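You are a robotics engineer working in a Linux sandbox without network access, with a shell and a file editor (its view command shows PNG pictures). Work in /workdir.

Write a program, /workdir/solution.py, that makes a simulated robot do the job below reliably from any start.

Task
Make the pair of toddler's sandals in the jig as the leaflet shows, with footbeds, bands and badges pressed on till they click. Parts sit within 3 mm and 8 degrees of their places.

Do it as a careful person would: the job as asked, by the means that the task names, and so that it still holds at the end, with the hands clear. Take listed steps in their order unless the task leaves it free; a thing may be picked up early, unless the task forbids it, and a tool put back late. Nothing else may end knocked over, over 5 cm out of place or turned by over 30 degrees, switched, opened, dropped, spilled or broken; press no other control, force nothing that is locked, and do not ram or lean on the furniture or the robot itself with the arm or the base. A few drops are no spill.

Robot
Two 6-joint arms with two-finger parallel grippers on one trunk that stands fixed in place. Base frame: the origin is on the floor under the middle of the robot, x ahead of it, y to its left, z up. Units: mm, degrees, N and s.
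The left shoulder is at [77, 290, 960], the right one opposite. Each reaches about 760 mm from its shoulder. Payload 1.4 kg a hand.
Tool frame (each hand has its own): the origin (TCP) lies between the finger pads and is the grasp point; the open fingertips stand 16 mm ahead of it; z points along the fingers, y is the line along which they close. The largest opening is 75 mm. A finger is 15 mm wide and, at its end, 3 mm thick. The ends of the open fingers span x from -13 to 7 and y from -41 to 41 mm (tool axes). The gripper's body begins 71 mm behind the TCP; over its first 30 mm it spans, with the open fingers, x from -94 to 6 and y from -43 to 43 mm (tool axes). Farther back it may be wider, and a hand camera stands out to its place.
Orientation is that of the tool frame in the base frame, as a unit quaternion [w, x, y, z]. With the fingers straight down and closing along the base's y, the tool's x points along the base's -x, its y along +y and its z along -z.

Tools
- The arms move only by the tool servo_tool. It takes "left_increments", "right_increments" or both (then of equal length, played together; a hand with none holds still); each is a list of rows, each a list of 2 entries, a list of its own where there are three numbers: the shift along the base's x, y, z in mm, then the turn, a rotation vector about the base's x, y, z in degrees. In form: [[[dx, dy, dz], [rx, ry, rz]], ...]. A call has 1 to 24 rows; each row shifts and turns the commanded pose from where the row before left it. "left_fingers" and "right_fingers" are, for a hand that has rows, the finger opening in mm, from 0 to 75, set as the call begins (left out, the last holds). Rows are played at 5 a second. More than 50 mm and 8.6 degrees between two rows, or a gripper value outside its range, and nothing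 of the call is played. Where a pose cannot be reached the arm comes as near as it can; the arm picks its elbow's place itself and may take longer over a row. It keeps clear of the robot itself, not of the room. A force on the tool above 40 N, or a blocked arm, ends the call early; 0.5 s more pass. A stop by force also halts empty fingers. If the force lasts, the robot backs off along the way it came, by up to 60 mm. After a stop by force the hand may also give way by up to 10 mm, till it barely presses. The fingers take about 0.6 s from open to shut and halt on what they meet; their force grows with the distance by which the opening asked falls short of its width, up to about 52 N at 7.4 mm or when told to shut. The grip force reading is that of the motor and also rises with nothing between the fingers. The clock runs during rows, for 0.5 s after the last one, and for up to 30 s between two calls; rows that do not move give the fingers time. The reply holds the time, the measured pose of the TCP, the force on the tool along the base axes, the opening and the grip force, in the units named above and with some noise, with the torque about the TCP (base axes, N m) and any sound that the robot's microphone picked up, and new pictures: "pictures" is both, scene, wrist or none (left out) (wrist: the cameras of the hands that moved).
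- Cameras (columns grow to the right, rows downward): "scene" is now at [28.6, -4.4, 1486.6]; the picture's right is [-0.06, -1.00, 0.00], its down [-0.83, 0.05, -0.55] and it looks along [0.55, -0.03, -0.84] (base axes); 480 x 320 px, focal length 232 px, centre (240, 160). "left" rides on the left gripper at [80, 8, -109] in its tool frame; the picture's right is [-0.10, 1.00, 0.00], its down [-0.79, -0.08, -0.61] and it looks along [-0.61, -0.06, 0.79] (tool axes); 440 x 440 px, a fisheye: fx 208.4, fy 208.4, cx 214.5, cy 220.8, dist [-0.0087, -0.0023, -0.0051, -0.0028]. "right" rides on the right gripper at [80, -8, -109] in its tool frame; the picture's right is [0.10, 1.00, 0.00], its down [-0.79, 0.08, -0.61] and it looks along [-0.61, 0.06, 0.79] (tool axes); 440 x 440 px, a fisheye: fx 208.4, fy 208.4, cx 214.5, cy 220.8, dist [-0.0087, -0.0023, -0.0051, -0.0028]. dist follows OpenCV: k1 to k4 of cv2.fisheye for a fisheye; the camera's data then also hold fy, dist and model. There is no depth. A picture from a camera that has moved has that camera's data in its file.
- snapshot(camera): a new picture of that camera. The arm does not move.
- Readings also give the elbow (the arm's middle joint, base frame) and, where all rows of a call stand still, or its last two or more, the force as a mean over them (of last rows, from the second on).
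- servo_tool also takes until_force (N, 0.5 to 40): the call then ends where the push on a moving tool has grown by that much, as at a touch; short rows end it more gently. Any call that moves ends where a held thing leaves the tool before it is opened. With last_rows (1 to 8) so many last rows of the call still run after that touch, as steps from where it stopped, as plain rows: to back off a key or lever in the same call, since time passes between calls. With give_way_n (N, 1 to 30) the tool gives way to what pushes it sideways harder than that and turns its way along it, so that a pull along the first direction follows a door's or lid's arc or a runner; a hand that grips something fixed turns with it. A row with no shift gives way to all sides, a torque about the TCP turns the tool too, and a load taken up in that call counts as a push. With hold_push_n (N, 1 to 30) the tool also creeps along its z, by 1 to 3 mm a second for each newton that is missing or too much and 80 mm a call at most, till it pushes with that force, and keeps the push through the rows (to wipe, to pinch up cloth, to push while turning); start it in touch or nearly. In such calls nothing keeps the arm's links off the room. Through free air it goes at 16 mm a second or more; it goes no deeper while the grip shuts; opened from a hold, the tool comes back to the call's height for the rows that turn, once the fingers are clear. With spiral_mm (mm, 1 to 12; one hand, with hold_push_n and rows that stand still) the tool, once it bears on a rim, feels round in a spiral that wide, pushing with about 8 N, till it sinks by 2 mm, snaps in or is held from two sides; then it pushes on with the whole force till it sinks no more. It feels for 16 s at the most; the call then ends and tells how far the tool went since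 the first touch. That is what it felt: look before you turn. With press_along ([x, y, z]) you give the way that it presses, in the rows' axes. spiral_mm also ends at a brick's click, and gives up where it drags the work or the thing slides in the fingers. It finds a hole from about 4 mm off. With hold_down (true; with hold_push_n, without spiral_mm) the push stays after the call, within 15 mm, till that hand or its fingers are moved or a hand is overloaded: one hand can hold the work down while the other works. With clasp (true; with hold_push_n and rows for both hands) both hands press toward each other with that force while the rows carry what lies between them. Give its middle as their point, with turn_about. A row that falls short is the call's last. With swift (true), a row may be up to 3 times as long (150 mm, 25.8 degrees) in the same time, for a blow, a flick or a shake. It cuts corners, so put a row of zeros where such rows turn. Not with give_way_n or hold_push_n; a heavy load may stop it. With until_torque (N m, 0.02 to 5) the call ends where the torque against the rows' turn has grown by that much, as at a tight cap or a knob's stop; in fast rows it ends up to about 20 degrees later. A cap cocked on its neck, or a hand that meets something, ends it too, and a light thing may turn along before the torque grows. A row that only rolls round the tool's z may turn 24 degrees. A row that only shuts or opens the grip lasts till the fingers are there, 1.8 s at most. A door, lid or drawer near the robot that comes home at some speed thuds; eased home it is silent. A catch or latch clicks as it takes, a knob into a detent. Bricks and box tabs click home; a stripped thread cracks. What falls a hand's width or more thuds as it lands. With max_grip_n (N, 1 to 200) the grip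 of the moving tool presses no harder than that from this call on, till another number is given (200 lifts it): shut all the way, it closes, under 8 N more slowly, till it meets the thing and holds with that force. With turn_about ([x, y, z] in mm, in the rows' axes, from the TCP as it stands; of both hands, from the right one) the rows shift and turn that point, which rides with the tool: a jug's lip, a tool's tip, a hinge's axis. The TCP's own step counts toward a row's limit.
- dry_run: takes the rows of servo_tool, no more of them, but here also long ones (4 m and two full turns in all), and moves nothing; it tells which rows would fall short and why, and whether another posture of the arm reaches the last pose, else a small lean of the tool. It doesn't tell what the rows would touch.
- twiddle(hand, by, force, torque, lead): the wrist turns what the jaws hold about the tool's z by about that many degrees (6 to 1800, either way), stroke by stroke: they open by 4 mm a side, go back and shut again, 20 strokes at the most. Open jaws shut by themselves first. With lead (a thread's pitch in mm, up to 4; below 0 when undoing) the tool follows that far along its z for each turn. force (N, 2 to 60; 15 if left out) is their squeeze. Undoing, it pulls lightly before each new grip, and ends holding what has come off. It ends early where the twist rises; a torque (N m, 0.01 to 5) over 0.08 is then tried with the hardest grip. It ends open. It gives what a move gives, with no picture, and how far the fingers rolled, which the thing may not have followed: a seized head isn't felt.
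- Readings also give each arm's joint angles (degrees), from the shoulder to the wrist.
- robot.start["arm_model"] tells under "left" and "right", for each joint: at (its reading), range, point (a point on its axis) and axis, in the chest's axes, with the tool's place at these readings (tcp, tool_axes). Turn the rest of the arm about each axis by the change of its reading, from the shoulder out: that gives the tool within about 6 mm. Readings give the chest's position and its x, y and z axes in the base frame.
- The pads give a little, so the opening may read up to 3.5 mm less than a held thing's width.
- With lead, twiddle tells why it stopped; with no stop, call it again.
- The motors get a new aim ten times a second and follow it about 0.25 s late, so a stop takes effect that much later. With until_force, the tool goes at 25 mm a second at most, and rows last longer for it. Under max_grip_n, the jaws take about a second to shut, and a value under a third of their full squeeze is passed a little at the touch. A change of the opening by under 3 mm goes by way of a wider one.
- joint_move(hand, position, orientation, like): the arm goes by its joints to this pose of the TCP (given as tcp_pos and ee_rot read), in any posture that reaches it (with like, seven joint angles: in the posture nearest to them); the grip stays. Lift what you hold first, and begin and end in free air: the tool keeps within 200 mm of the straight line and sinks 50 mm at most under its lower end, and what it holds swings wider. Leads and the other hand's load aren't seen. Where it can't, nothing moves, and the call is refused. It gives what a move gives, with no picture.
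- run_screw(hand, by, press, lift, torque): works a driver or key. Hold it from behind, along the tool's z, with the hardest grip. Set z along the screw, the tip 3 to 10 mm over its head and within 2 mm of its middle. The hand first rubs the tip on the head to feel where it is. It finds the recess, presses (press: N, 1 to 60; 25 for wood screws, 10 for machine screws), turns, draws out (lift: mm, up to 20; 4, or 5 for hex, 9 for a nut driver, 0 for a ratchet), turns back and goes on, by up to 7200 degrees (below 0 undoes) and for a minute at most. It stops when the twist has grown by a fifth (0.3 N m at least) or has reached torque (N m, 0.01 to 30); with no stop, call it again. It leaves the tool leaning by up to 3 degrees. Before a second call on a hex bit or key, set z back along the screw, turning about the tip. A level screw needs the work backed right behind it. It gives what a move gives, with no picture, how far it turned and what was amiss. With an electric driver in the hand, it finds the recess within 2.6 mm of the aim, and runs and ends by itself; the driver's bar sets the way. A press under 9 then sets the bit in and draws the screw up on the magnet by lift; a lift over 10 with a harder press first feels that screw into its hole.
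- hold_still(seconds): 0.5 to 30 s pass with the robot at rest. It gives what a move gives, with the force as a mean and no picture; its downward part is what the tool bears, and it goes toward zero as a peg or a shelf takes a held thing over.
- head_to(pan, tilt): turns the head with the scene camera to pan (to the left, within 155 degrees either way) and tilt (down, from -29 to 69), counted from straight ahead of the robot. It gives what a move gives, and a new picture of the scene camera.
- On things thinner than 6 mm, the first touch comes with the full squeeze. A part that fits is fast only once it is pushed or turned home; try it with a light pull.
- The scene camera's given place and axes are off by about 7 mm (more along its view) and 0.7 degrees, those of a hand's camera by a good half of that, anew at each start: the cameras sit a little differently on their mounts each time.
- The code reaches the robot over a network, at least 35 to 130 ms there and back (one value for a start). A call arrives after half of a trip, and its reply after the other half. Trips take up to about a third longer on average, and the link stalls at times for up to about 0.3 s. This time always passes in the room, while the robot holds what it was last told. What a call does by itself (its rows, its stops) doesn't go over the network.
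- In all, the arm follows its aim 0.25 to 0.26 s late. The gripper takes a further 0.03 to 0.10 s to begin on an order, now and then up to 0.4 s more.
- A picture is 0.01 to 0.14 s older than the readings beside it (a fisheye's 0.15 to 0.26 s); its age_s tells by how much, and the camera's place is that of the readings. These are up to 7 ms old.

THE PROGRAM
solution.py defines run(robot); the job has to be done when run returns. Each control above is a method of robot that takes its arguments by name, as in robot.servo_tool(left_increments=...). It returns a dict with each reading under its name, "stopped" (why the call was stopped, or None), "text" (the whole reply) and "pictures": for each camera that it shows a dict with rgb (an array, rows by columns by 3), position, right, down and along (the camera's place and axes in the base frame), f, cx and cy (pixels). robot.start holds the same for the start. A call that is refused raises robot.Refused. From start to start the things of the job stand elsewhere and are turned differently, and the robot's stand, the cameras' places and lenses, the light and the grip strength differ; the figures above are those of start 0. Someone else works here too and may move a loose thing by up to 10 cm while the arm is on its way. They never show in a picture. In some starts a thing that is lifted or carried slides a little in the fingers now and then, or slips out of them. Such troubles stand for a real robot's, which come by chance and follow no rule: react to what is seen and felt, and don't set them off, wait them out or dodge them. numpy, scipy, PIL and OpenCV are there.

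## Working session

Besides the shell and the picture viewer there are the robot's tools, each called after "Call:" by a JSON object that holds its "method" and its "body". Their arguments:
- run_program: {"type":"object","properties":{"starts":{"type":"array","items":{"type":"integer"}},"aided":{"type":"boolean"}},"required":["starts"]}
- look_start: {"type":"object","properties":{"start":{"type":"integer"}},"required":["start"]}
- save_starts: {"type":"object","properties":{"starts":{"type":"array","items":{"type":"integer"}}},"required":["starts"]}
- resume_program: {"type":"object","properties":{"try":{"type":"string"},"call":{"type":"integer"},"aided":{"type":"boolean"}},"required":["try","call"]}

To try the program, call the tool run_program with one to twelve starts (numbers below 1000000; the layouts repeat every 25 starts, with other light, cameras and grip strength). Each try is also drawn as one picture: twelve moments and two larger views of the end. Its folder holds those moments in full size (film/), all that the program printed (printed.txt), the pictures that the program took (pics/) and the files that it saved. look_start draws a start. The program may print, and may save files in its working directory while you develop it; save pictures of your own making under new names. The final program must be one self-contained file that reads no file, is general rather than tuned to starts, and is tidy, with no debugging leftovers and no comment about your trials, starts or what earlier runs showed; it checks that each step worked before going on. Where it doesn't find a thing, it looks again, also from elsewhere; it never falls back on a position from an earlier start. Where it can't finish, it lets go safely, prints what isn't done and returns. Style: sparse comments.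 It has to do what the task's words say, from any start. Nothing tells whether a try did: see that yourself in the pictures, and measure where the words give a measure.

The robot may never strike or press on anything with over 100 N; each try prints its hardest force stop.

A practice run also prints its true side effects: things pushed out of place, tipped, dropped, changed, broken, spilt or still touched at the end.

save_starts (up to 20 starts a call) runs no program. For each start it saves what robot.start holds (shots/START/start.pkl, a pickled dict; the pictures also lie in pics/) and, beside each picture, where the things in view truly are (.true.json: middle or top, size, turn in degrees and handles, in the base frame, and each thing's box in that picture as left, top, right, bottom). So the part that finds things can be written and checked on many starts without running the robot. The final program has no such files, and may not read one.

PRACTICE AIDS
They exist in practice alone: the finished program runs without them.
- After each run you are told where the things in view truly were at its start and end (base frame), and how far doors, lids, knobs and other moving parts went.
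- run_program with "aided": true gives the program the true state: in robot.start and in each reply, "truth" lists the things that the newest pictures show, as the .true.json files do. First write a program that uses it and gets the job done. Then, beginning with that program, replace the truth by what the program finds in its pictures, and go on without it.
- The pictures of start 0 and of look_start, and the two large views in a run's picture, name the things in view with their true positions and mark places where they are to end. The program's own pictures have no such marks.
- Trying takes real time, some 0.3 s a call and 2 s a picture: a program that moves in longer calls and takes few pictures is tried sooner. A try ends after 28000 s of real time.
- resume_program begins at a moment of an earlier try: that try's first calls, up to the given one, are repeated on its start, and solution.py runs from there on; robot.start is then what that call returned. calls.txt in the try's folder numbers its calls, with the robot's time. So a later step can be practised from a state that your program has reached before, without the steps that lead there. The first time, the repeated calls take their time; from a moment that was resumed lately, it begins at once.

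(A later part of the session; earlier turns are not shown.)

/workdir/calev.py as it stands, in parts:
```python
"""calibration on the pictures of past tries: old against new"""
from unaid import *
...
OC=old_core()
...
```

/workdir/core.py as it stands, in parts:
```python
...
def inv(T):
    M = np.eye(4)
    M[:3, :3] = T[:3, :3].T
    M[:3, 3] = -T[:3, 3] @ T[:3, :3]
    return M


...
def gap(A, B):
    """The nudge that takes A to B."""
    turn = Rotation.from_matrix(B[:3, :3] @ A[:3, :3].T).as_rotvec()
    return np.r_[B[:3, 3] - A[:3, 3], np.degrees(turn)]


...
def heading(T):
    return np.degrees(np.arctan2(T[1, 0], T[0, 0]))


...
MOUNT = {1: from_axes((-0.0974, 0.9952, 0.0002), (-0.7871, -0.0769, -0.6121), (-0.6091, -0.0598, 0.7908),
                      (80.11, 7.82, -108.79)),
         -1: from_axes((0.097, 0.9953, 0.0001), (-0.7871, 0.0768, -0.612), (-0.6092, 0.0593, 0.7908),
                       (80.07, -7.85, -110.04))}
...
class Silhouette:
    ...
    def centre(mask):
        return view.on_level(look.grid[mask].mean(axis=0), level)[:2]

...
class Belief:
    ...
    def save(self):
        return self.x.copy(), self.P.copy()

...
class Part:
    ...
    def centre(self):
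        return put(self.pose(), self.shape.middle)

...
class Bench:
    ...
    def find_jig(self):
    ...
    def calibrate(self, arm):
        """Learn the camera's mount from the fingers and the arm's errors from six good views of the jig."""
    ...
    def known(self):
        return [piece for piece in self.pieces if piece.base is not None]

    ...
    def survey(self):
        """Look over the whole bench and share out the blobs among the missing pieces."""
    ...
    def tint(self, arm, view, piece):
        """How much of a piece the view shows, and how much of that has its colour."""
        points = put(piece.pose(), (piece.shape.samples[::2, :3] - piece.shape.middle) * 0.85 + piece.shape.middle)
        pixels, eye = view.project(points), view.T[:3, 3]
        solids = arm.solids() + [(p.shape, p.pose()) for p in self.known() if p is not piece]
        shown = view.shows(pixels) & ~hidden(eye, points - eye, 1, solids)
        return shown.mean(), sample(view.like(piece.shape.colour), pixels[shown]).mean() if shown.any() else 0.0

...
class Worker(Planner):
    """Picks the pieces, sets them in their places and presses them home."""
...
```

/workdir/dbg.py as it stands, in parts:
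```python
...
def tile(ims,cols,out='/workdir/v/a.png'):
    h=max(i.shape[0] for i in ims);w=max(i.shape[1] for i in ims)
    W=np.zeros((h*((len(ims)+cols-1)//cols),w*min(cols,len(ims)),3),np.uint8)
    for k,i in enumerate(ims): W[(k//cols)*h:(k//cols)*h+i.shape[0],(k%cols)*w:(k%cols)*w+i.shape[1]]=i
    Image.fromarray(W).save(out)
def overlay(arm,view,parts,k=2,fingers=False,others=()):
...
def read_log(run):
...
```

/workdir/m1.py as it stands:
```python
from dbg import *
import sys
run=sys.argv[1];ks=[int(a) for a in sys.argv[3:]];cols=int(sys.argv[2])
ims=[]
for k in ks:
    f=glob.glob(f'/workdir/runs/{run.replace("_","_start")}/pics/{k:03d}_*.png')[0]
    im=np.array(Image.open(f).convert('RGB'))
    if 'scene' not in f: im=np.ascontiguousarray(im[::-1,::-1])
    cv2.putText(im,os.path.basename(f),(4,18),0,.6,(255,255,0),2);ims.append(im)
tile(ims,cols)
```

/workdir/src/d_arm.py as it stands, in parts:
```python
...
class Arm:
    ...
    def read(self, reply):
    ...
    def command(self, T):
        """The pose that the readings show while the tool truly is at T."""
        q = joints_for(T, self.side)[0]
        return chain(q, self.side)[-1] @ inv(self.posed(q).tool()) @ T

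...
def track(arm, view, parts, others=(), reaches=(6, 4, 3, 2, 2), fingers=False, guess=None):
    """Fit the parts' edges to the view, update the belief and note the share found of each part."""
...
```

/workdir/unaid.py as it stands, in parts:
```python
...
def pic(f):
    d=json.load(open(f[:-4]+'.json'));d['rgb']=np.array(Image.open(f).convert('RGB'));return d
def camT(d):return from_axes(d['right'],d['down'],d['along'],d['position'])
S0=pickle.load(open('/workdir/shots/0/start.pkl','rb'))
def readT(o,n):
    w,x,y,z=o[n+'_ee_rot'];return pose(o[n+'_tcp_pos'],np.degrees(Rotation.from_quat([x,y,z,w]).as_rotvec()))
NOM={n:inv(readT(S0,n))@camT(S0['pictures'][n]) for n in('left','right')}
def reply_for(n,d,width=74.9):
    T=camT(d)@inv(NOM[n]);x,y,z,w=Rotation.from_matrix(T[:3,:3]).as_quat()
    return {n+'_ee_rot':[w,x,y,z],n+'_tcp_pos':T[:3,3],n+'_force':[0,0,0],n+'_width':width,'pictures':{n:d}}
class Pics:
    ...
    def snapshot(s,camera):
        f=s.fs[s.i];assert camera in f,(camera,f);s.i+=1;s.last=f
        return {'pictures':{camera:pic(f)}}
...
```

View /workdir/v/a.png

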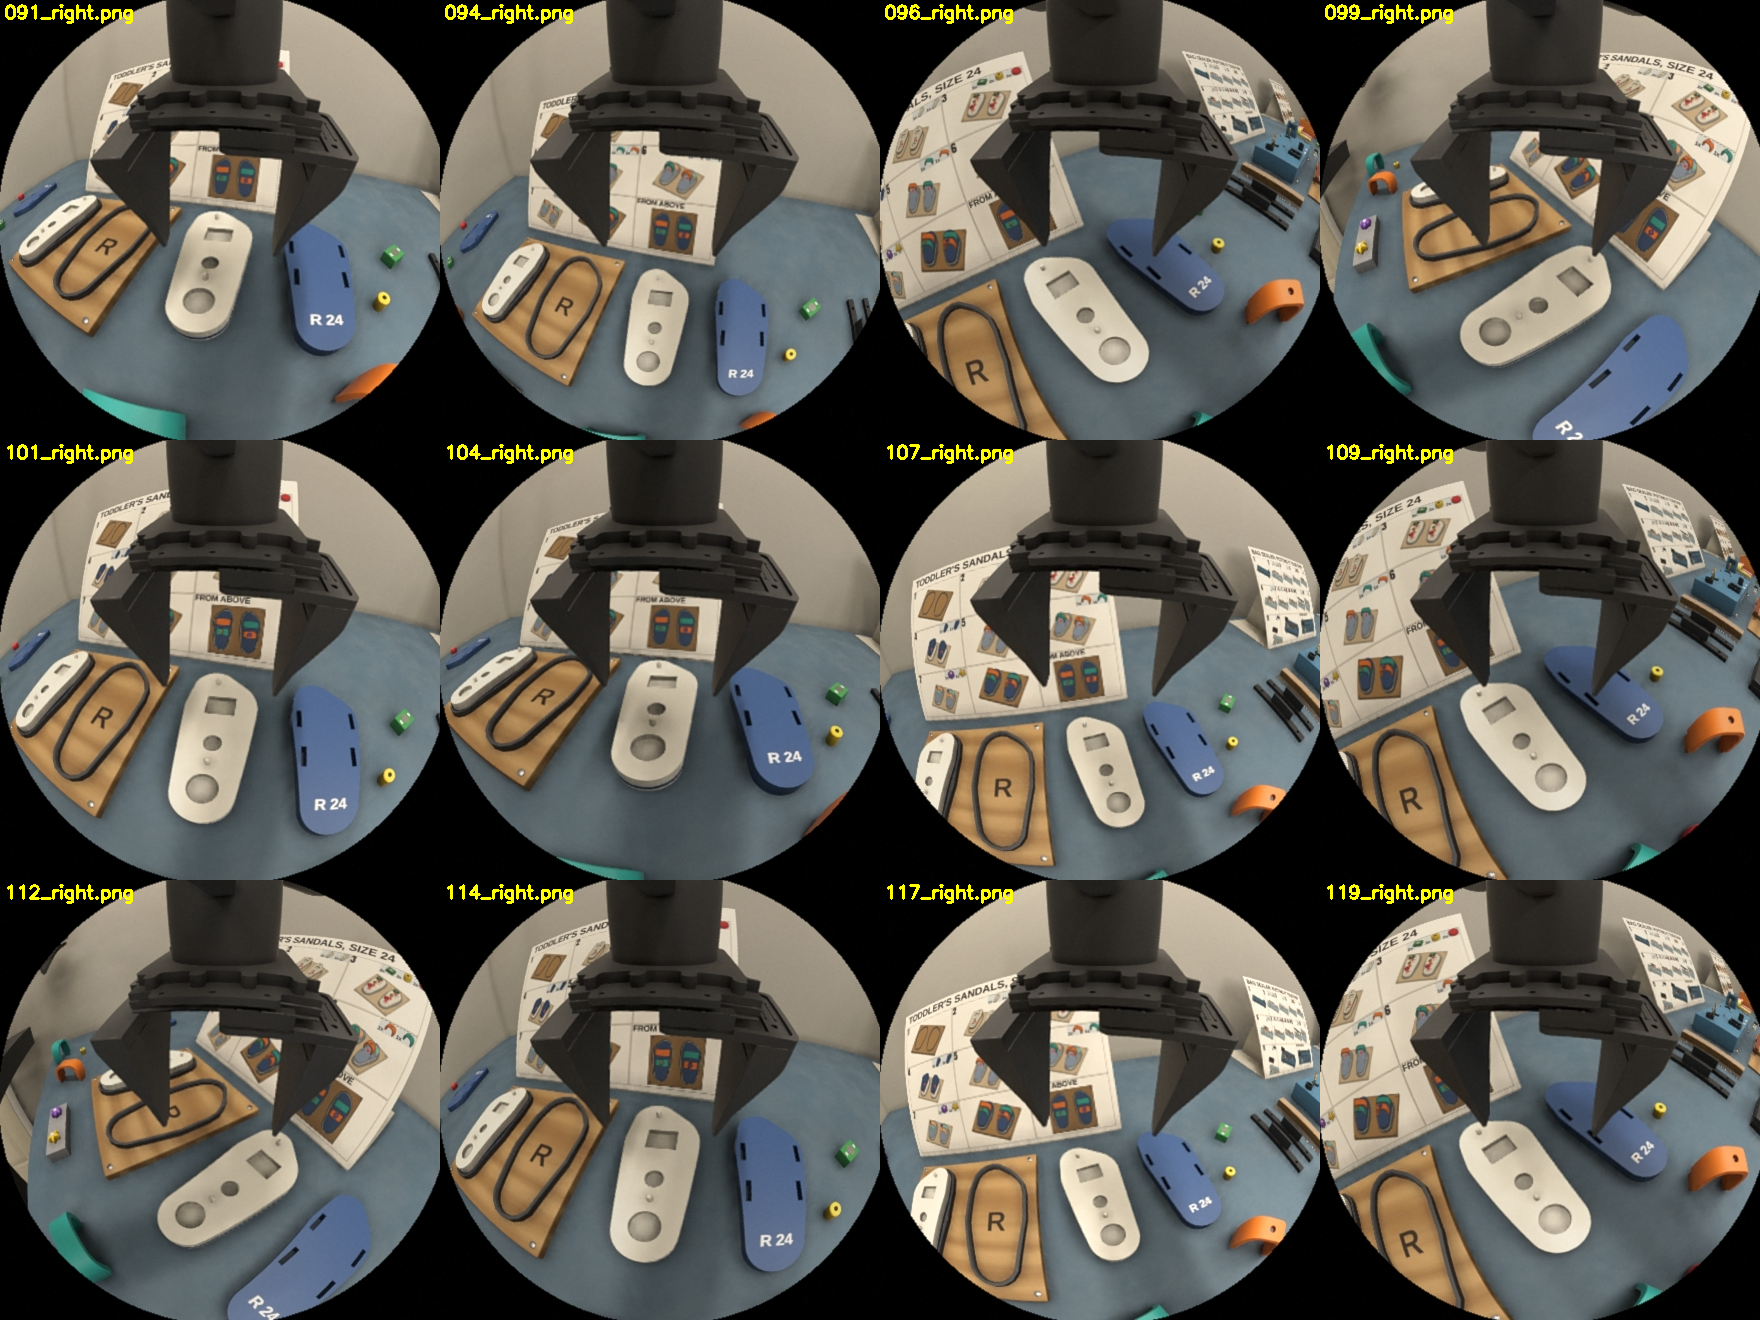

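```bash
cd /workdir; grep -n "MOUNT" src/*.py | head; cat runs/042_start348/out.txt | cut -c1-220 | head -120
```

```text
src/b_models.py:205:MOUNT = {1: from_axes((-0.0974, 0.9952, 0.0002), (-0.7871, -0.0769, -0.6121), (-0.6091, -0.0598, 0.7908),
src/d_arm.py:70:        return self.tool(x) @ nudge(MOUNT[self.side], x[self.mount])
src/f_bench.py:56:        x, y, z = put(inv(arm.world(self.belief.x)), np.linspace(put(T, MOUNT[arm.side][:3, 3]), point, 24)).T
src/g_plan.py:24:        sight = put(T, np.linspace(PINCH, MOUNT[arm.side][:3, 3], 16)[1:])
began 09:04:41 /workdir/runs/042_start348
survey right squeaker 0.88 [ 481.84 -425.83  740.  ] 0.0
survey right light module 0.91 [ 554.23 -468.19  739.7 ] 34.0
survey left heel cushion 0.96 [568.77 420.54 740.  ] 0.0
survey right heel cushion 0.93 [ 304.72 -303.36  740.  ] 0.0
survey right low band 0.93 [ 332.29 -240.37  740.  ] 18.0
survey left footbed 0.94 [568.44 290.05 740.  ] -171.0
survey left high band 0.91 [293.32 285.9  740.  ] 159.0
survey left low band 0.84 [338.88 122.69 740.  ] 59.0
survey right flower badge 0.91 [318.55 -19.11 751.  ] -4.0
survey right footbed 0.97 [ 515.18 -354.16  740.  ] 2.0
survey left light module 0.9 [440.45 304.36 739.7 ] 158.0
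survey left sole 0.95 [506.78 134.03 740.  ] -6.0
survey right sole 0.93 [ 515.53 -244.78  740.  ] 6.0
survey left squeaker 0.82 [362.99 265.2  740.  ] 0.0
survey right high band 0.72 [ 363.7  -389.61  740.  ] 126.0
survey left star badge 0.94 [314.41 -75.9  751.  ] 4.0
== checkpoint 48 left sole
plan left sole left 12 64.5 5 False
confirm left sole 0.12 [498.6  123.06 749.01] tint (np.float64(1.0), np.float32(0.0))
resight left sole [(np.float64(0.87), np.float64(2.15), array([480.75, 206.44, 740.  ]))]
confirm left sole 0.96 [473.   207.12 748.95] tint (np.float64(0.9370629370629371), np.float32(0.6656894))
the left sole has been moved
plan left sole left 12 64.5 5 False
confirm left sole 1.0 [473.23 207.49 748.9 ] tint (np.float64(1.0), np.float32(0.7003018))
confirm left sole 1.0 [473.17 207.61 748.89] tint (np.float64(0.9300699300699301), np.float32(0.5757228))
grip 64.7 64.5 [-0.1   0.5   1.22  0.08 -0.14  0.32]
refit left sole 0.93 None [-0.69 -0.13 -0.23 -0.2  -0.06 -0.29]
watch {'jig': 0.92, 'rim': 0.74} [-0.78 -0.45 -0.59  0.15  0.17  0.01]
refit left sole 0.93 None [-0.69 -0.14 -0.23 -0.21 -0.06 -0.3 ]
watch {'jig': 0.58, 'rim': 0.72} [-0.51 -0.68 -0.34  0.12  0.13 -0.21]
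   near 0 [ 0.28  0.23 10.   -0.05 -0.2   0.04]
   # 67 stopped in row 6 (left hand): force
   # 68 stopped in row 7 (left hand): force
   # 69 stopped in row 6 (left hand): force
   miss [-0.2  -0.9  -0.41 -0.75  0.44 -0.14] 0.52 [ 1.9 -1.2  2. ] 0 1.09
refit left sole 0.94 None [-0.69 -0.13 -0.23 -0.21 -0.06 -0.3 ]
watch {'jig': 0.85, 'rim': 0.7} [ 0.25 -0.58 -0.35  0.06 -0.   -0.26]
watch {'jig': 0.83, 'rim': 0.73} [-0.43 -0.6  -1.14  0.06  0.05 -0.44]
refit left sole 1.0 None [ 0.47 -0.6  -0.1   0.01  0.15 -0.31]
inspect left sole 1.0 1.19 [ 0.47 -0.6  -0.1   0.01  0.15 -0.31]
== checkpoint 73 right sole
plan right sole right 12 64.5 5 False
confirm right sole 0.99 [ 509.53 -248.95  748.91] tint (np.float64(1.0), np.float32(0.59755373))
confirm right sole 0.98 [ 509.61 -249.2   748.89] tint (np.float64(0.9020979020979021), np.float32(0.48259237))
grip 64.4 64.5 [ 0.03 -0.73 -0.27 -0.14  0.05  0.18]
refit right sole 0.97 None [-0.52 -0.   -0.09  0.12 -0.01 -0.04]
watch {'jig': 0.84, 'rim': 0.8, 'left sole': 1.0} [-2.79 -0.84 -0.93 -0.06  0.34  0.  ]
refit right sole 0.99 None [-0.51  0.01 -0.09  0.14  0.    0.01]
watch {'jig': 0.82, 'rim': 0.89, 'left sole': 1.0} [-2.49 -0.89 -0.95 -0.02  0.26  0.08]
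   near 0 [-0.48 -0.58  8.05 -0.14  0.04 -0.13]
   # 89 stopped in row 9 (right hand): force
   # 90 stopped in row 6 (right hand): force
   miss [ 0.15 -0.33 -0.52 -0.15 -0.08 -0.11] -0.37 [-0.2  0.9  0.7] 0 2.29
refit right sole 0.99 None [-0.51  0.01 -0.09  0.14  0.    0.  ]
watch {'jig': 0.76, 'rim': 0.93, 'left sole': 1.0} [-2.29 -0.87 -1.05 -0.    0.18  0.03]
watch {'jig': 0.81, 'rim': 0.91, 'left sole': 1.0} [-2.72 -1.96 -1.49 -0.12  0.2   0.  ]
refit right sole 0.98 None [-0.04 -0.22 -0.55  0.03  0.11 -0.29]
inspect right sole 0.98 0.94 [-0.04 -0.22 -0.55  0.03  0.11 -0.29]
== checkpoint 94 end
ended 09:07:32 cpu 34.141593913
```

```bash
cd /workdir; export OMP_NUM_THREADS=1; time python3 t72.py 24 2>&1 | cut -c1-220
```

```text
010_right.png True [-0.05  0.01 -0.05  0.01 -0.04 -0.01]
013_right.png True [-0.06 -0.45  0.15 -0.   -0.   -0.07]
015_right.png True [-0.2  -0.96 -0.61  0.    0.04 -0.01]
018_right.png True [-0.19  0.16  0.13 -0.01 -0.02  0.06]
020_right.png True [ 0.19  0.01 -0.12 -0.09 -0.08 -0.05]
023_right.png True [0.65 0.25 0.2  0.09 0.12 0.03]
009_right.png True [ 0.63  0.33  0.53 -0.   -0.11  0.01]
011_right.png True [-0.83 -0.25  0.36  0.07 -0.03 -0.07]
017_right.png True [ 0.19 -0.48 -0.4  -0.17  0.12 -0.22]
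019_right.png True [ 0.57 -0.7   0.28 -0.17 -0.08  0.02]
022_right.png True [ 0.14  0.3   0.1  -0.    0.07  0.03]
stand [-31.8   -7.52  -0.42   0.49   0.11  -0.67] zero [ 1.23 -0.42 -1.46 -7.12  1.41  0.42] sag [0.   0.04 0.03 0.23 0.8  0.  ] mount [-5.63 -3.31 -0.44  0.01 -0.35  0.18]
010_right.png [31. 40. 64. 60. 90.  0.] load [ 0.   11.3   5.71  0.39  0.   -0.  ] dq [ 0.14  0.09 -0.35  0.18  0.14 -0.  ] 0.99
013_right.png [ 13.   1. 130.  10.  59. -37.] load [0.   5.79 5.7  0.93 0.19 0.  ] dq [-0.21  0.68 -0.87  0.77 -0.64 -0.58] 0.7
015_right.png [ 18.  46.  52.  79.  58. -81.] load [ 0.   11.65  5.36  0.06  0.25 -0.  ] dq [-0.38 -0.13  0.38 -0.04 -0.41 -0.34] 0.89
018_right.png [ 35.  37.  64.  71. 108.  74.] load [ 0.   10.76  5.5   0.18 -0.13 -0.  ] dq [ 0.34 -0.34  0.57 -0.35  0.37  0.15] 0.94
020_right.png [16. 45. 53. 75. 76. 21.] load [ 0.   11.55  5.46  0.17  0.13 -0.01] dq [ 0.22 -0.11  0.13 -0.09  0.33  0.13] 0.95
023_right.png [ 35.  47.  56.  68.  94. -31.] load [ 0.   11.89  5.53  0.21 -0.05  0.  ] dq [-0.1   0.34 -0.69  0.4  -0.27 -0.1 ] 0.96
054_right.png [ 16.   8. 107.  60.  85.  -5.] load [ 0.    6.51  5.34  0.11  0.04 -0.  ] dq [-0.82  0.21 -0.3   0.09 -0.54 -0.52] 0.94
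057_right.png [ 4. 33. 75. 51. 84. -4.] load [ 0.   10.59  5.85  0.54  0.04 -0.  ] dq [-0.3  -0.6   0.    0.72 -0.54 -0.42] 0.85
059_right.png [-18.  38.  69.  52.  84.  -3.] load [ 0.   11.17  5.83  0.52  0.05 -0.  ] dq [ 0.14 -0.    0.06  0.07 -0.14 -0.01] 0.98
062_right.png [-29.  12. 103.  60.  84.  -4.] load [ 0.    7.15  5.27  0.07  0.05 -0.  ] dq [ 0.13  0.01  0.13  0.14 -0.2  -0.04] 1.0
091_right.png [ 2. 38. 91. 42. 84. -6.] load [ 0.   10.32  5.03  0.21  0.05 -0.  ] dq [ 0.32 -0.91  0.82 -0.04  0.09  0.1 ] 0.67
094_right.png [ 3. 50. 47. 79. 85. -4.] load [ 0.   11.97  5.37  0.1   0.04 -0.  ] dq [ 0.22 -0.19  0.57 -0.   -0.02 -0.09] 0.81
096_right.png [-1. 47. 67. 62. 90. 37.] load [ 0.   11.68  5.3   0.07  0.02 -0.  ] dq [ 0.19  0.03  0.   -0.01 -0.07 -0.08] 0.99
099_right.png [  7.  50.  66.  62.  80. -44.] load [ 0.   11.86  5.25  0.05  0.07 -0.  ] dq [ 0.33 -0.46  0.53 -0.07  0.18  0.13] 1.0
101_right.png [ 3. 51. 62. 62. 84. -5.] load [ 0.   12.11  5.33  0.09  0.05 -0.  ] dq [ 0.13 -0.52  0.64 -0.12  0.   -0.02] 0.71
104_right.png [  3.  34. 100.  30.  84.  -2.] load [ 0.    9.86  4.97  0.39  0.05 -0.  ] dq [-0.14 -1.03  0.95  0.03 -0.01 -0.03] 0.65
107_right.png [ 5. 37. 71. 62. 91. 22.] load [ 0.   10.76  5.55  0.24  0.   -0.  ] dq [-0.15 -0.02  0.01  0.02 -0.2  -0.38] 0.8
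109_right.png [-0. 48. 68. 62. 90. 37.] load [ 0.   11.66  5.21  0.02  0.02 -0.  ] dq [ 0.2   0.   -0.02  0.03  0.07 -0.03] 0.99
112_right.png [  8.  49.  63.  67.  79. -43.] load [ 0.   11.83  5.25 -0.01  0.08 -0.  ] dq [ 0.31 -0.42  0.49 -0.04  0.15  0.13] 0.98
114_right.png [ 3. 57. 54. 67. 84. -4.] load [ 0.   12.54  5.3   0.02  0.06 -0.  ] dq [ 0.2  -0.6   0.77  0.05  0.07 -0.14] 0.7
117_right.png [ 4. 38. 72. 62. 91. 22.] load [ 0.   10.8   5.49  0.2   0.01 -0.  ] dq [ 0.27 -0.09  0.01  0.07  0.07  0.02] 0.85
119_right.png [-0. 52. 62. 66. 89. 38.] load [ 0.   12.04  5.2  -0.03  0.03 -0.  ] dq [ 0.09  0.06  0.02  0.02  0.04 -0.03] 0.99
121_right.png [  7.  52.  63.  66.  78. -44.] load [ 0.   12.02  5.19 -0.03  0.09 -0.  ] dq [ 0.52 -0.46  0.47  0.06  0.49  0.2 ] 0.99
123_right.png [ 3. 57. 53. 68. 83. -4.] load [ 0.   12.6   5.29  0.01  0.06 -0.  ] dq [ 0.14 -0.62  0.92 -0.03 -0.06 -0.2 ] 0.7
009_right.png [31. 40. 64. 60. 90.  0.] load [ 0.   11.3   5.71  0.39  0.   -0.  ] dq [ 0.1   0.06 -0.3   0.13  0.12  0.01] 0.98
011_right.png [ 19.  10. 127.   9.  69. -34.] load [0.   6.77 5.29 0.84 0.14 0.  ] dq [-0.23 -0.5   0.93 -0.86 -0.38  0.19] 0.79
014_right.png [ 19.  61.  41.  77.  63. -47.] load [ 0.   12.89  5.31 -0.01  0.22 -0.01] dq [ 0.95  2.41 -0.84 -3.25 -0.58  0.57] 0.39
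017_right.png [ 36.  54.  52.  77. 113.  73.] load [ 0.   12.24  5.23 -0.08 -0.18  0.01] dq [-0.02  0.69 -1.05  0.67  0.18  0.1 ] 0.76
019_right.png [23. 46. 58. 72. 89. 63.] load [ 0.   11.6   5.41  0.09  0.04 -0.  ] dq [ 0.02  0.05 -0.21  0.14  0.25 -0.06] 1.0
022_right.png [ 36.  48.  63.  65.  89. -64.] load [ 0.   11.83  5.38  0.1  -0.02  0.  ] dq [ 0.    0.09 -0.25  0.2  -0.05 -0.02] 0.97
055_right.png [19. 19. 95. 67. 90. -2.] load [ 0.    8.05  5.17 -0.06  0.   -0.  ] dq [-0.51  0.06 -0.25  0.06 -0.29 -0.31] 0.94
058_right.png [ 8. 46. 59. 60. 90. -1.] load [ 0.   11.95  5.71  0.39  0.   -0.  ] dq [-0.27 -0.94  0.18  1.16 -0.43 -0.4 ] 0.76
060_right.png [-13.  50.  50.  63.  91.   1.] load [ 0.   12.41  5.74  0.43 -0.01  0.  ] dq [ 0.28  0.08  0.17  0.17 -0.18 -0.1 ] 0.97
063_right.png [-23.  22.  91.  67.  91.   2.] load [ 0.    8.49  5.23 -0.02 -0.01  0.  ] dq [-0.19 -0.54  0.29  0.66 -0.27 -0.43] 0.95
097_right.png [ 6. 50. 76. 50. 90. -0.] load [ 0.   11.63  4.99  0.07 -0.    0.  ] dq [ 0.47 -0.38  0.36  0.08  0.06  0.04] 0.61
099_right.png [ 6. 50. 79. 47. 90.  0.] load [ 0.   11.54  4.87  0.07  0.   -0.  ] dq [ 0.3  -0.15  0.13  0.14 -0.14 -0.01] 0.6
107_right.png [23. 53. 69. 55. 94. 23.] load [ 0.   12.05  5.13  0.06 -0.02  0.  ] dq [-0.2  -0.13  0.28  0.11 -0.5  -0.19] 0.71
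109_right.png [23. 54. 70. 53. 94. 23.] load [ 0.   12.08  5.06  0.05 -0.02  0.  ] dq [-0.21 -0.09  0.09  0.32 -0.48 -0.23] 0.67
113_right.png [23. 55. 70. 51. 94. 23.] load [ 0.   12.14  4.99  0.05 -0.03  0.  ] dq [ 0.48 -0.57  0.26  0.09  0.83 -0.34] 0.58
117_right.png [23. 54. 68. 55. 95. 23.] load [ 0.   12.08  5.1   0.05 -0.03  0.  ] dq [-0.12 -0.17  0.24  0.26  0.02 -0.06] 0.71
real	0m6.018s
user	0m5.805s
sys	0m0.200s
```

```bash
cd /workdir; export OMP_NUM_THREADS=1; cat > t73.py <<'E'
from calev import *
import unaid
L,b=read_log('042_348');s=L[0][2]
for n in NOM:NOM[n]=inv(readT(s,n))@camT(s['pictures'][n])
for n in NOM:print(n,gap(MOUNT[1 if n=='left' else -1],NOM[n]),{k:s['pictures'][n][k] for k in('f','fy','cx','cy','dist')})
print({k:S0['pictures']['right'][k] for k in('f','fy','cx','cy','dist')})
M=OC
r=Pics('041_348');W=M.Worker(r)
def go(arm,T,**k):
    if T is arm.rest:return
    f=r.fs[r.i];assert arm.name in f,(arm.name,f);arm.read(reply_for(arm.name,pic(f)))
W.go=go;W.find_jig()
for a in W.arms[::-1]:W.calibrate(a)
W.survey()
a=W.arms[1];x=W.belief.x;print('stand',x[a.stand],'zero',x[a.zero],'sag',x[a.sag],'mount',x[a.mount])
sole=[p for p in W.pieces if p.name=='right sole'][0]
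while '091' not in r.fs[r.i]:r.i+=1
a.read(reply_for('right',pic(r.fs[r.i])));v=a.snapshot()
ims=[overlay(a,v,W.fixed+[sole],2,True)]
sv=W.belief.save()
M.track(a,v,[sole]+W.fixed[:1],W.known()+W.fixed,(9,6,4,3,2,2));print(sole.share,W.fixed[0].share,W.tint(a,v,sole),sole.centre())
ims+=[overlay(a,v,W.fixed+[sole],2,True)]
tile(ims,2)
E
python3 t73.py 2>&1 | cut -c1-250
```

```text
left [-0.62 -1.   -0.39 -0.03 -0.01 -0.04] {'f': 208.4, 'fy': 208.4, 'cx': 214.5, 'cy': 220.8, 'dist': array([-0.01, -0.  , -0.01, -0.  ])}
right [-1.28  0.58  0.4   0.03  0.01  0.01] {'f': 208.4, 'fy': 208.4, 'cx': 214.5, 'cy': 220.8, 'dist': array([-0.01, -0.  , -0.01, -0.  ])}
{'f': 208.4, 'fy': 208.4, 'cx': 214.5, 'cy': 220.8, 'dist': array([-0.01, -0.  , -0.01, -0.  ])}
survey left footbed 0.94 [570.38 290.56 740.  ] -171.0
survey left heel cushion 0.94 [570.99 423.08 740.  ] 0.0
survey left high band 0.9 [294.62 285.79 740.  ] 158.0
survey right high band 0.88 [336.23 123.8  740.  ] 59.0
survey left sole 0.95 [505.56 136.86 740.  ] -4.0
survey right flower badge 0.9 [318.95 -20.26 751.  ] -2.0
survey left light module 0.91 [440.1  304.59 739.7 ] 156.0
survey left squeaker 0.83 [363.53 265.09 740.  ] 0.0
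survey right squeaker 0.7 [ 443.06 -423.03  740.  ] 0.0
survey right low band 0.79 [ 336.39 -246.71  740.  ] 15.0
survey right light module 0.74 [ 503.97 -461.03  739.7 ] 47.0
survey right footbed 0.84 [ 484.76 -330.83  740.  ] 0.0
survey right heel cushion 0.71 [ 311.42 -321.31  740.  ] 0.0
survey left low band 0.53 [ 332.91 -369.04  740.  ] 133.0
survey right sole 0.74 [ 431.92 -253.76  740.  ] 168.0
survey left star badge 0.73 [320.38 -78.66 751.  ] -8.0
stand [ 12.08  -1.49 -56.68  -2.79  -3.    -6.01] zero [ 0.56  0.12 -3.29 -1.06 -0.45 -5.36] sag [0.   0.07 0.05 1.49 0.23 0.  ] mount [-5.98 -2.87 -0.51  0.12 -0.11  0.3 ]
0.15884730809471734 0.35350980980096247 (np.float64(1.0), np.float32(0.45685443)) [ 442.27 -253.9   749.  ]
```

View /workdir/v/a.png

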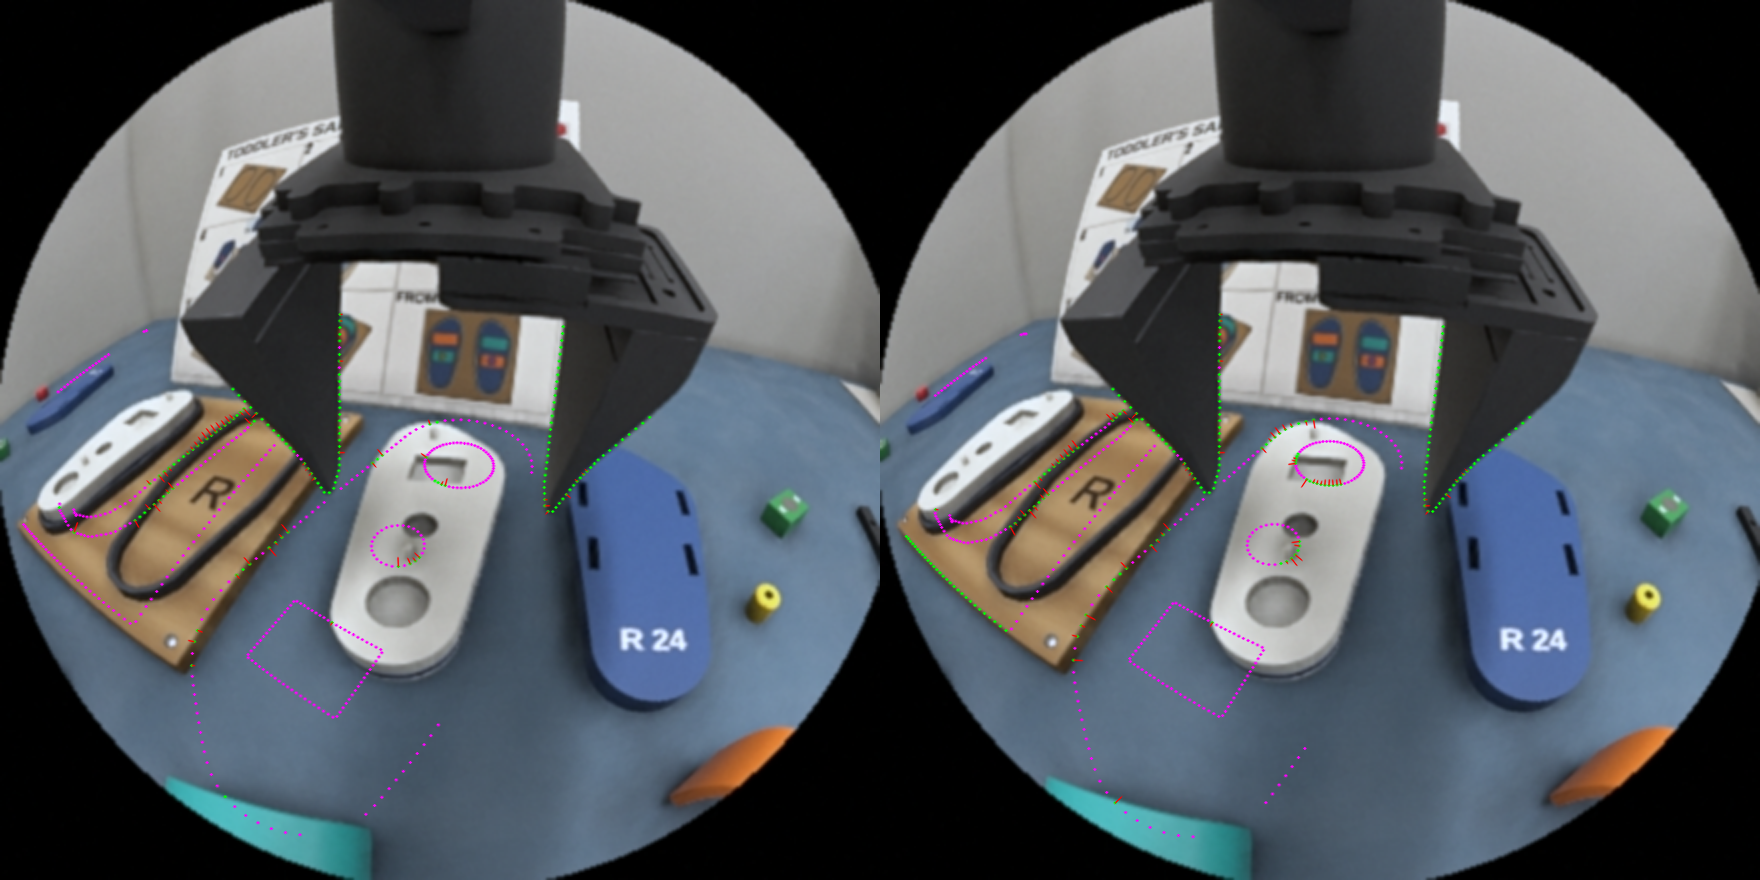

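```bash
cd /workdir; export OMP_NUM_THREADS=1; cat > t74.py <<'E'
from calev import *
import unaid
L,b=read_log('042_348');s=L[0][2]
if sys.argv[1]=='1':
    for n in NOM:NOM[n]=inv(readT(s,n))@camT(s['pictures'][n])
M=OC if sys.argv[2]=='old' else core
M.say=lambda *a:0
r=Pics('041_348');W=M.Worker(r)
def go(arm,T,**k):
    if T is arm.rest:return
    f=r.fs[r.i];assert arm.name in f,(arm.name,f);C=arm.command(T);arm.read(reply_for(arm.name,pic(f)))
    x=W.belief.x
    print(os.path.basename(f),gap(C,arm.reading),'| stand',x[arm.stand].round(1),'zero',x[arm.zero].round(1),W.fixed[0].share)
W.go=go;W.find_jig();print(W.jig[:3,3],heading(W.jig))
for a in W.arms[::-1]:W.calibrate(a)
W.survey()
E
python3 t74.py 1 old 2>&1 | cut -c1-250 | grep -v left; python3 t74.py 0 old 2>&1 | cut -c1-250| grep -v left;python3 t74.py 1 new 2>&1 | cut -c1-250| grep -v left
```

```text
[494.38 -49.02 739.4 ] 0.0
010_right.png [-0.89  0.07  0.86 -0.1   0.25 -0.03] | stand [0. 0. 0. 0. 0. 0.] zero [0. 0. 0. 0. 0. 0.] None
013_right.png [ -5.23 -19.28  -6.33   3.33  -2.49   0.63] | stand [ -4.2   4.8 -39.4  -0.2  -2.1  -0.5] zero [ 0.7  1.8 -0.6 -4.4  2.7 -0.3] 0.38572270859722296
015_right.png [ 28.84 -22.61 -37.74  12.69 -39.82 132.05] | stand [-18.1  -5.1 -36.8  -0.8  -1.6  -0.7] zero [ 0.3  4.4 -5.  -3.8  1.8 -0.6] 0.23664612356170459
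018_right.png [-28.98  48.62 -24.59 -19.51 -10.9   -1.43] | stand [  3.5  22.1 -65.1  -3.3  -3.9  -5.2] zero [-2.7 -0.3 -4.   1.1 -1.7 -8.2] 0.4344641629945459
020_right.png [  34.81  -41.69  -23.27   11.57   22.7  -101.29] | stand [ 20.3  -3.6 -49.5  -2.7  -4.4  -5.4] zero [ 0.6  0.2 -2.2 -1.4 -1.2 -4.6] 0.2710477128600926
023_right.png [  9.03 -16.06 -27.31   0.13  -0.73   0.2 ] | stand [ 11.5   1.1 -54.8  -2.8  -3.2  -5.3] zero [ 0.1  0.1 -3.1 -1.1 -0.7 -5.1] 0.5027490535142111
054_right.png [-17.92   6.07 -36.56   1.05  -2.23  -0.61] | stand [ 12.1  -1.5 -56.7  -2.8  -3.   -6. ] zero [ 0.6  0.1 -3.3 -1.1 -0.5 -5.4] 1.0
057_right.png [-23.38 -15.3  -20.04  -1.12  -2.62   0.73] | stand [ 12.1  -1.5 -56.7  -2.8  -3.   -6. ] zero [ 0.6  0.1 -3.3 -1.1 -0.5 -5.4] 1.0
059_right.png [-22.67 -12.99  -8.73   0.73   5.49   0.79] | stand [ 12.1  -1.5 -56.7  -2.8  -3.   -6. ] zero [ 0.6  0.1 -3.3 -1.1 -0.5 -5.4] 1.0
062_right.png [-48.21  18.51 -30.96   1.76  -4.28  -0.17] | stand [ 12.1  -1.5 -56.7  -2.8  -3.   -6. ] zero [ 0.6  0.1 -3.3 -1.1 -0.5 -5.4] 1.0
[494.38 -49.02 739.4 ] 0.0
010_right.png [ 1.39  1.92  1.19 -0.07  0.26 -0.24] | stand [0. 0. 0. 0. 0. 0.] zero [0. 0. 0. 0. 0. 0.] None
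013_right.png [-59.1    4.3   49.97   3.3   -3.26 -33.97] | stand [-12.3  -0.6 -11.9   0.6  -1.3  -0.7] zero [ 0.3 -1.9 -1.9 -3.1 -0.1  0.8] 0.5176353498224951
015_right.png [ 11.88 -44.11  60.54  26.05 -12.76 102.61] | stand [-24.7 -10.1 -16.8  -0.8  -0.9  -0.5] zero [ 0.  -1.8 -3.  -4.2 -0.8  0.7] 0.8343483842093388
018_right.png [ 41.99 -18.28  72.03  17.22  18.53  -8.54] | stand [-29.4 -14.4 -13.4   0.2  -0.3  -0.7] zero [ 1.2 -1.1 -3.  -5.5  0.7  1. ] 0.9914598730786998
020_right.png [  4.47 -73.31  73.67  27.04  10.7  -32.45] | stand [-31.9 -14.2 -10.8   0.3   0.1  -0.7] zero [ 1.3 -0.6 -3.2 -5.8  0.7  0.7] 0.9142870755148965
023_right.png [ -3.67   2.5   37.55   4.    -4.23 -35.16] | stand [-33.2 -12.5 -12.3   0.3   0.1  -0.6] zero [ 1.3 -0.6 -3.5 -5.5  1.1  0.7] 1.0
054_right.png [-15.68 -17.58  16.3    6.01  -4.58  -1.03] | stand [-31.6 -11.5 -11.6   0.4   0.1  -0.8] zero [ 1.3 -0.8 -3.2 -5.4  1.1  0.4] 1.0
057_right.png [-14.58 -23.57  30.28   4.45  -5.53   0.42] | stand [-31.6 -11.5 -11.6   0.4   0.1  -0.8] zero [ 1.3 -0.8 -3.2 -5.4  1.1  0.4] 1.0
059_right.png [-18.87 -27.22  17.74   2.54  -5.99   0.18] | stand [-31.6 -11.5 -11.6   0.4   0.1  -0.8] zero [ 1.3 -0.8 -3.2 -5.4  1.1  0.4] 1.0
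062_right.png [-20.99 -24.08   3.28   2.47  -6.36  -0.53] | stand [-31.6 -11.5 -11.6   0.4   0.1  -0.8] zero [ 1.3 -0.8 -3.2 -5.4  1.1  0.4] 1.0
[494.38 -49.02 739.4 ] 0.0
010_right.png [-0.89  0.07  0.86 -0.1   0.25 -0.03] | stand [0. 0. 0. 0. 0. 0.] zero [0. 0. 0. 0. 0. 0.] None
013_right.png [-60.17   7.62  49.27   2.07  -4.43 -33.08] | stand [-13.7   1.6 -13.3   0.4  -1.6  -0.6] zero [ 0.9 -2.2 -2.1 -3.3  0.6  0.4] 0.9888525281451572
015_right.png [-5.21  3.74 68.66 -1.52 -7.    0.37] | stand [-26.7  -4.5  -3.    0.7  -0.7  -0.7] zero [ 1.1 -0.4 -2.6 -5.5  1.2  0.4] 0.8438429708663442
018_right.png [-29.06  -7.14  71.59  17.65  -8.07 -31.45] | stand [-31.2  -5.4  -2.3   0.9  -0.4  -0.5] zero [ 1.1  0.1 -2.9 -5.9  1.5  0.5] 0.987991609330589
020_right.png [   9.15  -60.96   78.15   14.93   16.18 -102.88] | stand [-31.6  -5.6  -1.8   0.9  -0.4  -0.5] zero [ 1.2  0.2 -2.9 -5.9  1.6  0.5] 0.9552981485702344
023_right.png [ -9.6  -10.07  35.31   2.74   3.78  35.02] | stand [-32.4  -6.1  -3.1   0.7  -0.3  -0.4] zero [ 1.2  0.1 -2.9 -6.   1.5  0.5] 1.0000000000000002
054_right.png [-17.77 -16.61  17.01   5.93  -4.43  -1.01] | stand [-32.7  -6.   -5.9   0.7   0.1  -0.6] zero [ 1.2 -0.4 -2.7 -6.   1.5  0.4] 1.0
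057_right.png [-16.75 -22.36  29.02   4.25  -5.37   0.43] | stand [-32.7  -6.   -5.9   0.7   0.1  -0.6] zero [ 1.2 -0.4 -2.7 -6.   1.5  0.4] 1.0
059_right.png [-21.49 -25.01  15.74   2.41  -5.66   0.24] | stand [-32.7  -6.   -5.9   0.7   0.1  -0.6] zero [ 1.2 -0.4 -2.7 -6.   1.5  0.4] 1.0
062_right.png [-24.07 -21.47   3.45   2.43  -5.94  -0.33] | stand [-32.7  -6.   -5.9   0.7   0.1  -0.6] zero [ 1.2 -0.4 -2.7 -6.   1.5  0.4] 1.0
```

```bash
cd /workdir; export OMP_NUM_THREADS=1; cat > t75.py <<'E'
from dbg import *
L,b=read_log('042_348')
for i,(n,k,o) in enumerate(L[:24]):
    if i<6:continue
    rows=k.get('right_increments')
    print(i,n,len(rows) if rows else '',o.get('time_s'),o.get('right_tcp_pos'),o.get('right_joint angles'),o.get('right_force'),o.get('right_torque'),o.get('stopped'),[ (p.get('age_s'),p['position']) for p in o.get('pictures',{}).values()])
print(L[12][2]['text']);print(np.array(L[12][1]['right_increments']).reshape(-1,6))
E
python3 t75.py | cut -c1-260; python3 m1.py 042_348 3 9 11 14 17 19 22
```

```text
6 servo_tool 22 17.8 [458.9, -62.5, 917.7] [30.7, 39.9, 0.0, 64.2, 60.2, 89.9, 0.2] [1.4, -0.3, 0.4] [0.0, 0.03, 0.03] None []
7 snapshot  None None None None None None [(0.208, array([ 372.9, -123.1, 1001.8]))]
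8 servo_tool 12 22.7 [405.8, -142.3, 865.0] [19.2, 9.4, 0.0, 127.5, 8.9, 69.5, -33.6] [1.1, 0.9, 0.1] [-0.02, 0.06, -0.03] None []
9 snapshot  None None None None None None [(0.207, array([ 342. , -255.6,  900.4]))]
10 servo_tool 11 26.5 [492.6, -99.5, 859.5] [19.2, 60.2, 0.0, 42.3, 76.8, 62.7, -47.3] [4.3, 1.3, 0.4] [-0.03, 0.01, -0.02] None []
11 snapshot  None None None None None None [(0.22, array([ 482.8, -216.4,  927.2]))]
12 servo_tool 18 31.6 [449.9, -54.1, 863.2] [35.5, 53.7, 0.0, 52.4, 76.7, 113.2, 73.3] [-0.5, -0.7, -1.2] [0.06, 0.02, 0.0] None []
13 snapshot  None None None None None None [(0.217, array([364.8,  21.1, 936.6]))]
14 servo_tool 10 35.1 [465.7, -86.1, 904.2] [22.5, 45.3, 0.0, 58.7, 72.0, 88.8, 62.8] [-4.1, -0.9, -0.3] [-0.01, -0.02, -0.03] None []
15 snapshot  None None None None None None [(0.226, array([ 395.1,  -45.1, 1012.2]))]
16 servo_tool 20 40.7 [458.3, -59.6, 863.6] [35.8, 47.5, 0.0, 63.8, 64.3, 89.5, -63.5] [0.2, 0.3, 1.2] [-0.03, 0.0, -0.04] None []
17 snapshot  None None None None None None [(0.204, array([ 474.4, -142.4,  970.3]))]
18 servo_tool 24 46.5 [254.0, -494.5, 1032.5] [-45.0, 9.8, 0.0, 81.7, 86.8, 90.0, -0.6] [-2.9, 1.4, -2.5] [0.01, -0.06, 0.04] None []
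19 servo_tool 2 47.6 [254.3, -494.8, 1032.6] [-45.0, 9.9, 0.0, 81.5, 86.8, 90.0, -0.6] [-1.7, 0.5, -1.4] [-0.01, -0.08, 0.03] None []
20 servo_tool  52.2 [254.4, -494.9, 1032.7] [-45.0, 9.9, 0.0, 81.5, 86.9, 90.0, -0.6] [-0.8, 1.4, -1.4] [-0.03, -0.02, 0.02] None []
21 snapshot  None None None None None None [(0.203, array([358. ,  68.5, 973.3]))]
22 servo_tool  57.1 [254.5, -494.9, 1032.7] [-45.0, 9.9, 0.0, 81.4, 86.9, 90.0, -0.6] [-0.6, 0.4, -1.7] [-0.01, 0.0, -0.01] None []
23 snapshot  None None None None None None [(0.188, array([ 248.8, -127.2,  889. ]))]
time_s: 31.6
left_tcp_pos: [268.5, 362.5, 1021.3]
left_ee_rot: [0.075, -0.086, 0.993, 0.01]
left_force: [0.8, -0.9, -0.3]
left_mean force: [0.43, -0.12, 0.13]
left_torque: [0.0, 0.01, 0.01]
left_width: 74.9
left_gripper_force: 0.0
left_joint angles: [-15.9, -9.5, 0.0, 102.9, 77.8, 89.5, -5.9]
left_elbow: [37.1, 294.1, 1220.0]
right_tcp_pos: [449.9, -54.1, 863.2]
right_ee_rot: [0.15, 0.312, 0.928, -0.137]
right_force: [-0.5, -0.7, -1.2]
right_mean force: [0.24, 0.1, -0.56]
right_torque: [0.06, 0.02, 0.0]
right_width: 74.9
right_gripper_force: 0.0
right_joint angles: [35.5, 53.7, 0.0, 52.4, 76.7, 113.2, 73.3]
right_elbow: [249.0, -164.9, 1116.0]
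right joints allow a turn about the tool's z of: [40.0, -60.0]
chest position: [-0.1, -0.0, 960.2]
chest axes: [[1.0, 0.0, 0.0], [0.0, 1.0, 0.0], [0.0, 0.0, 1.0]]
head pan, tilt: [-2.8, 61.6]
[[-4.77  1.39 -2.68 -3.66  1.61 -5.35]
 [-7.42  1.5   0.27 -4.19  1.97 -6.4 ]
 [-6.88  2.07  0.89 -4.11  1.47 -6.59]
 [-6.27  2.6   0.89 -4.    0.96 -6.74]
 [-5.61  3.06  0.8  -3.87  0.45 -6.87]
 [-4.89  3.46  0.65 -3.72 -0.06 -6.97]
 [-4.1   3.77  0.48 -3.55 -0.59 -7.03]
 [-3.26  3.98  0.31 -3.35 -1.11 -7.07]
 [-2.39  4.08  0.19 -3.13 -1.62 -7.07]
 [-1.49  4.09  0.14 -2.89 -2.12 -7.04]
 [-0.58  4.    0.19 -2.63 -2.62 -6.97]
 [ 0.36  3.84  0.37 -2.34 -3.11 -6.87]
 [ 1.26  3.62  0.7  -2.05 -3.57 -6.74]
 [ 1.92  3.12  1.07 -1.62 -3.7  -6.1 ]
 [ 1.73  2.03  0.21 -0.97 -2.78 -4.14]
 [-2.1  -2.71  0.18 -0.98 -1.08 -2.58]
 [ 0.    0.    0.    0.    0.    0.  ]
 [ 0.    0.    0.    0.    0.    0.  ]]
```

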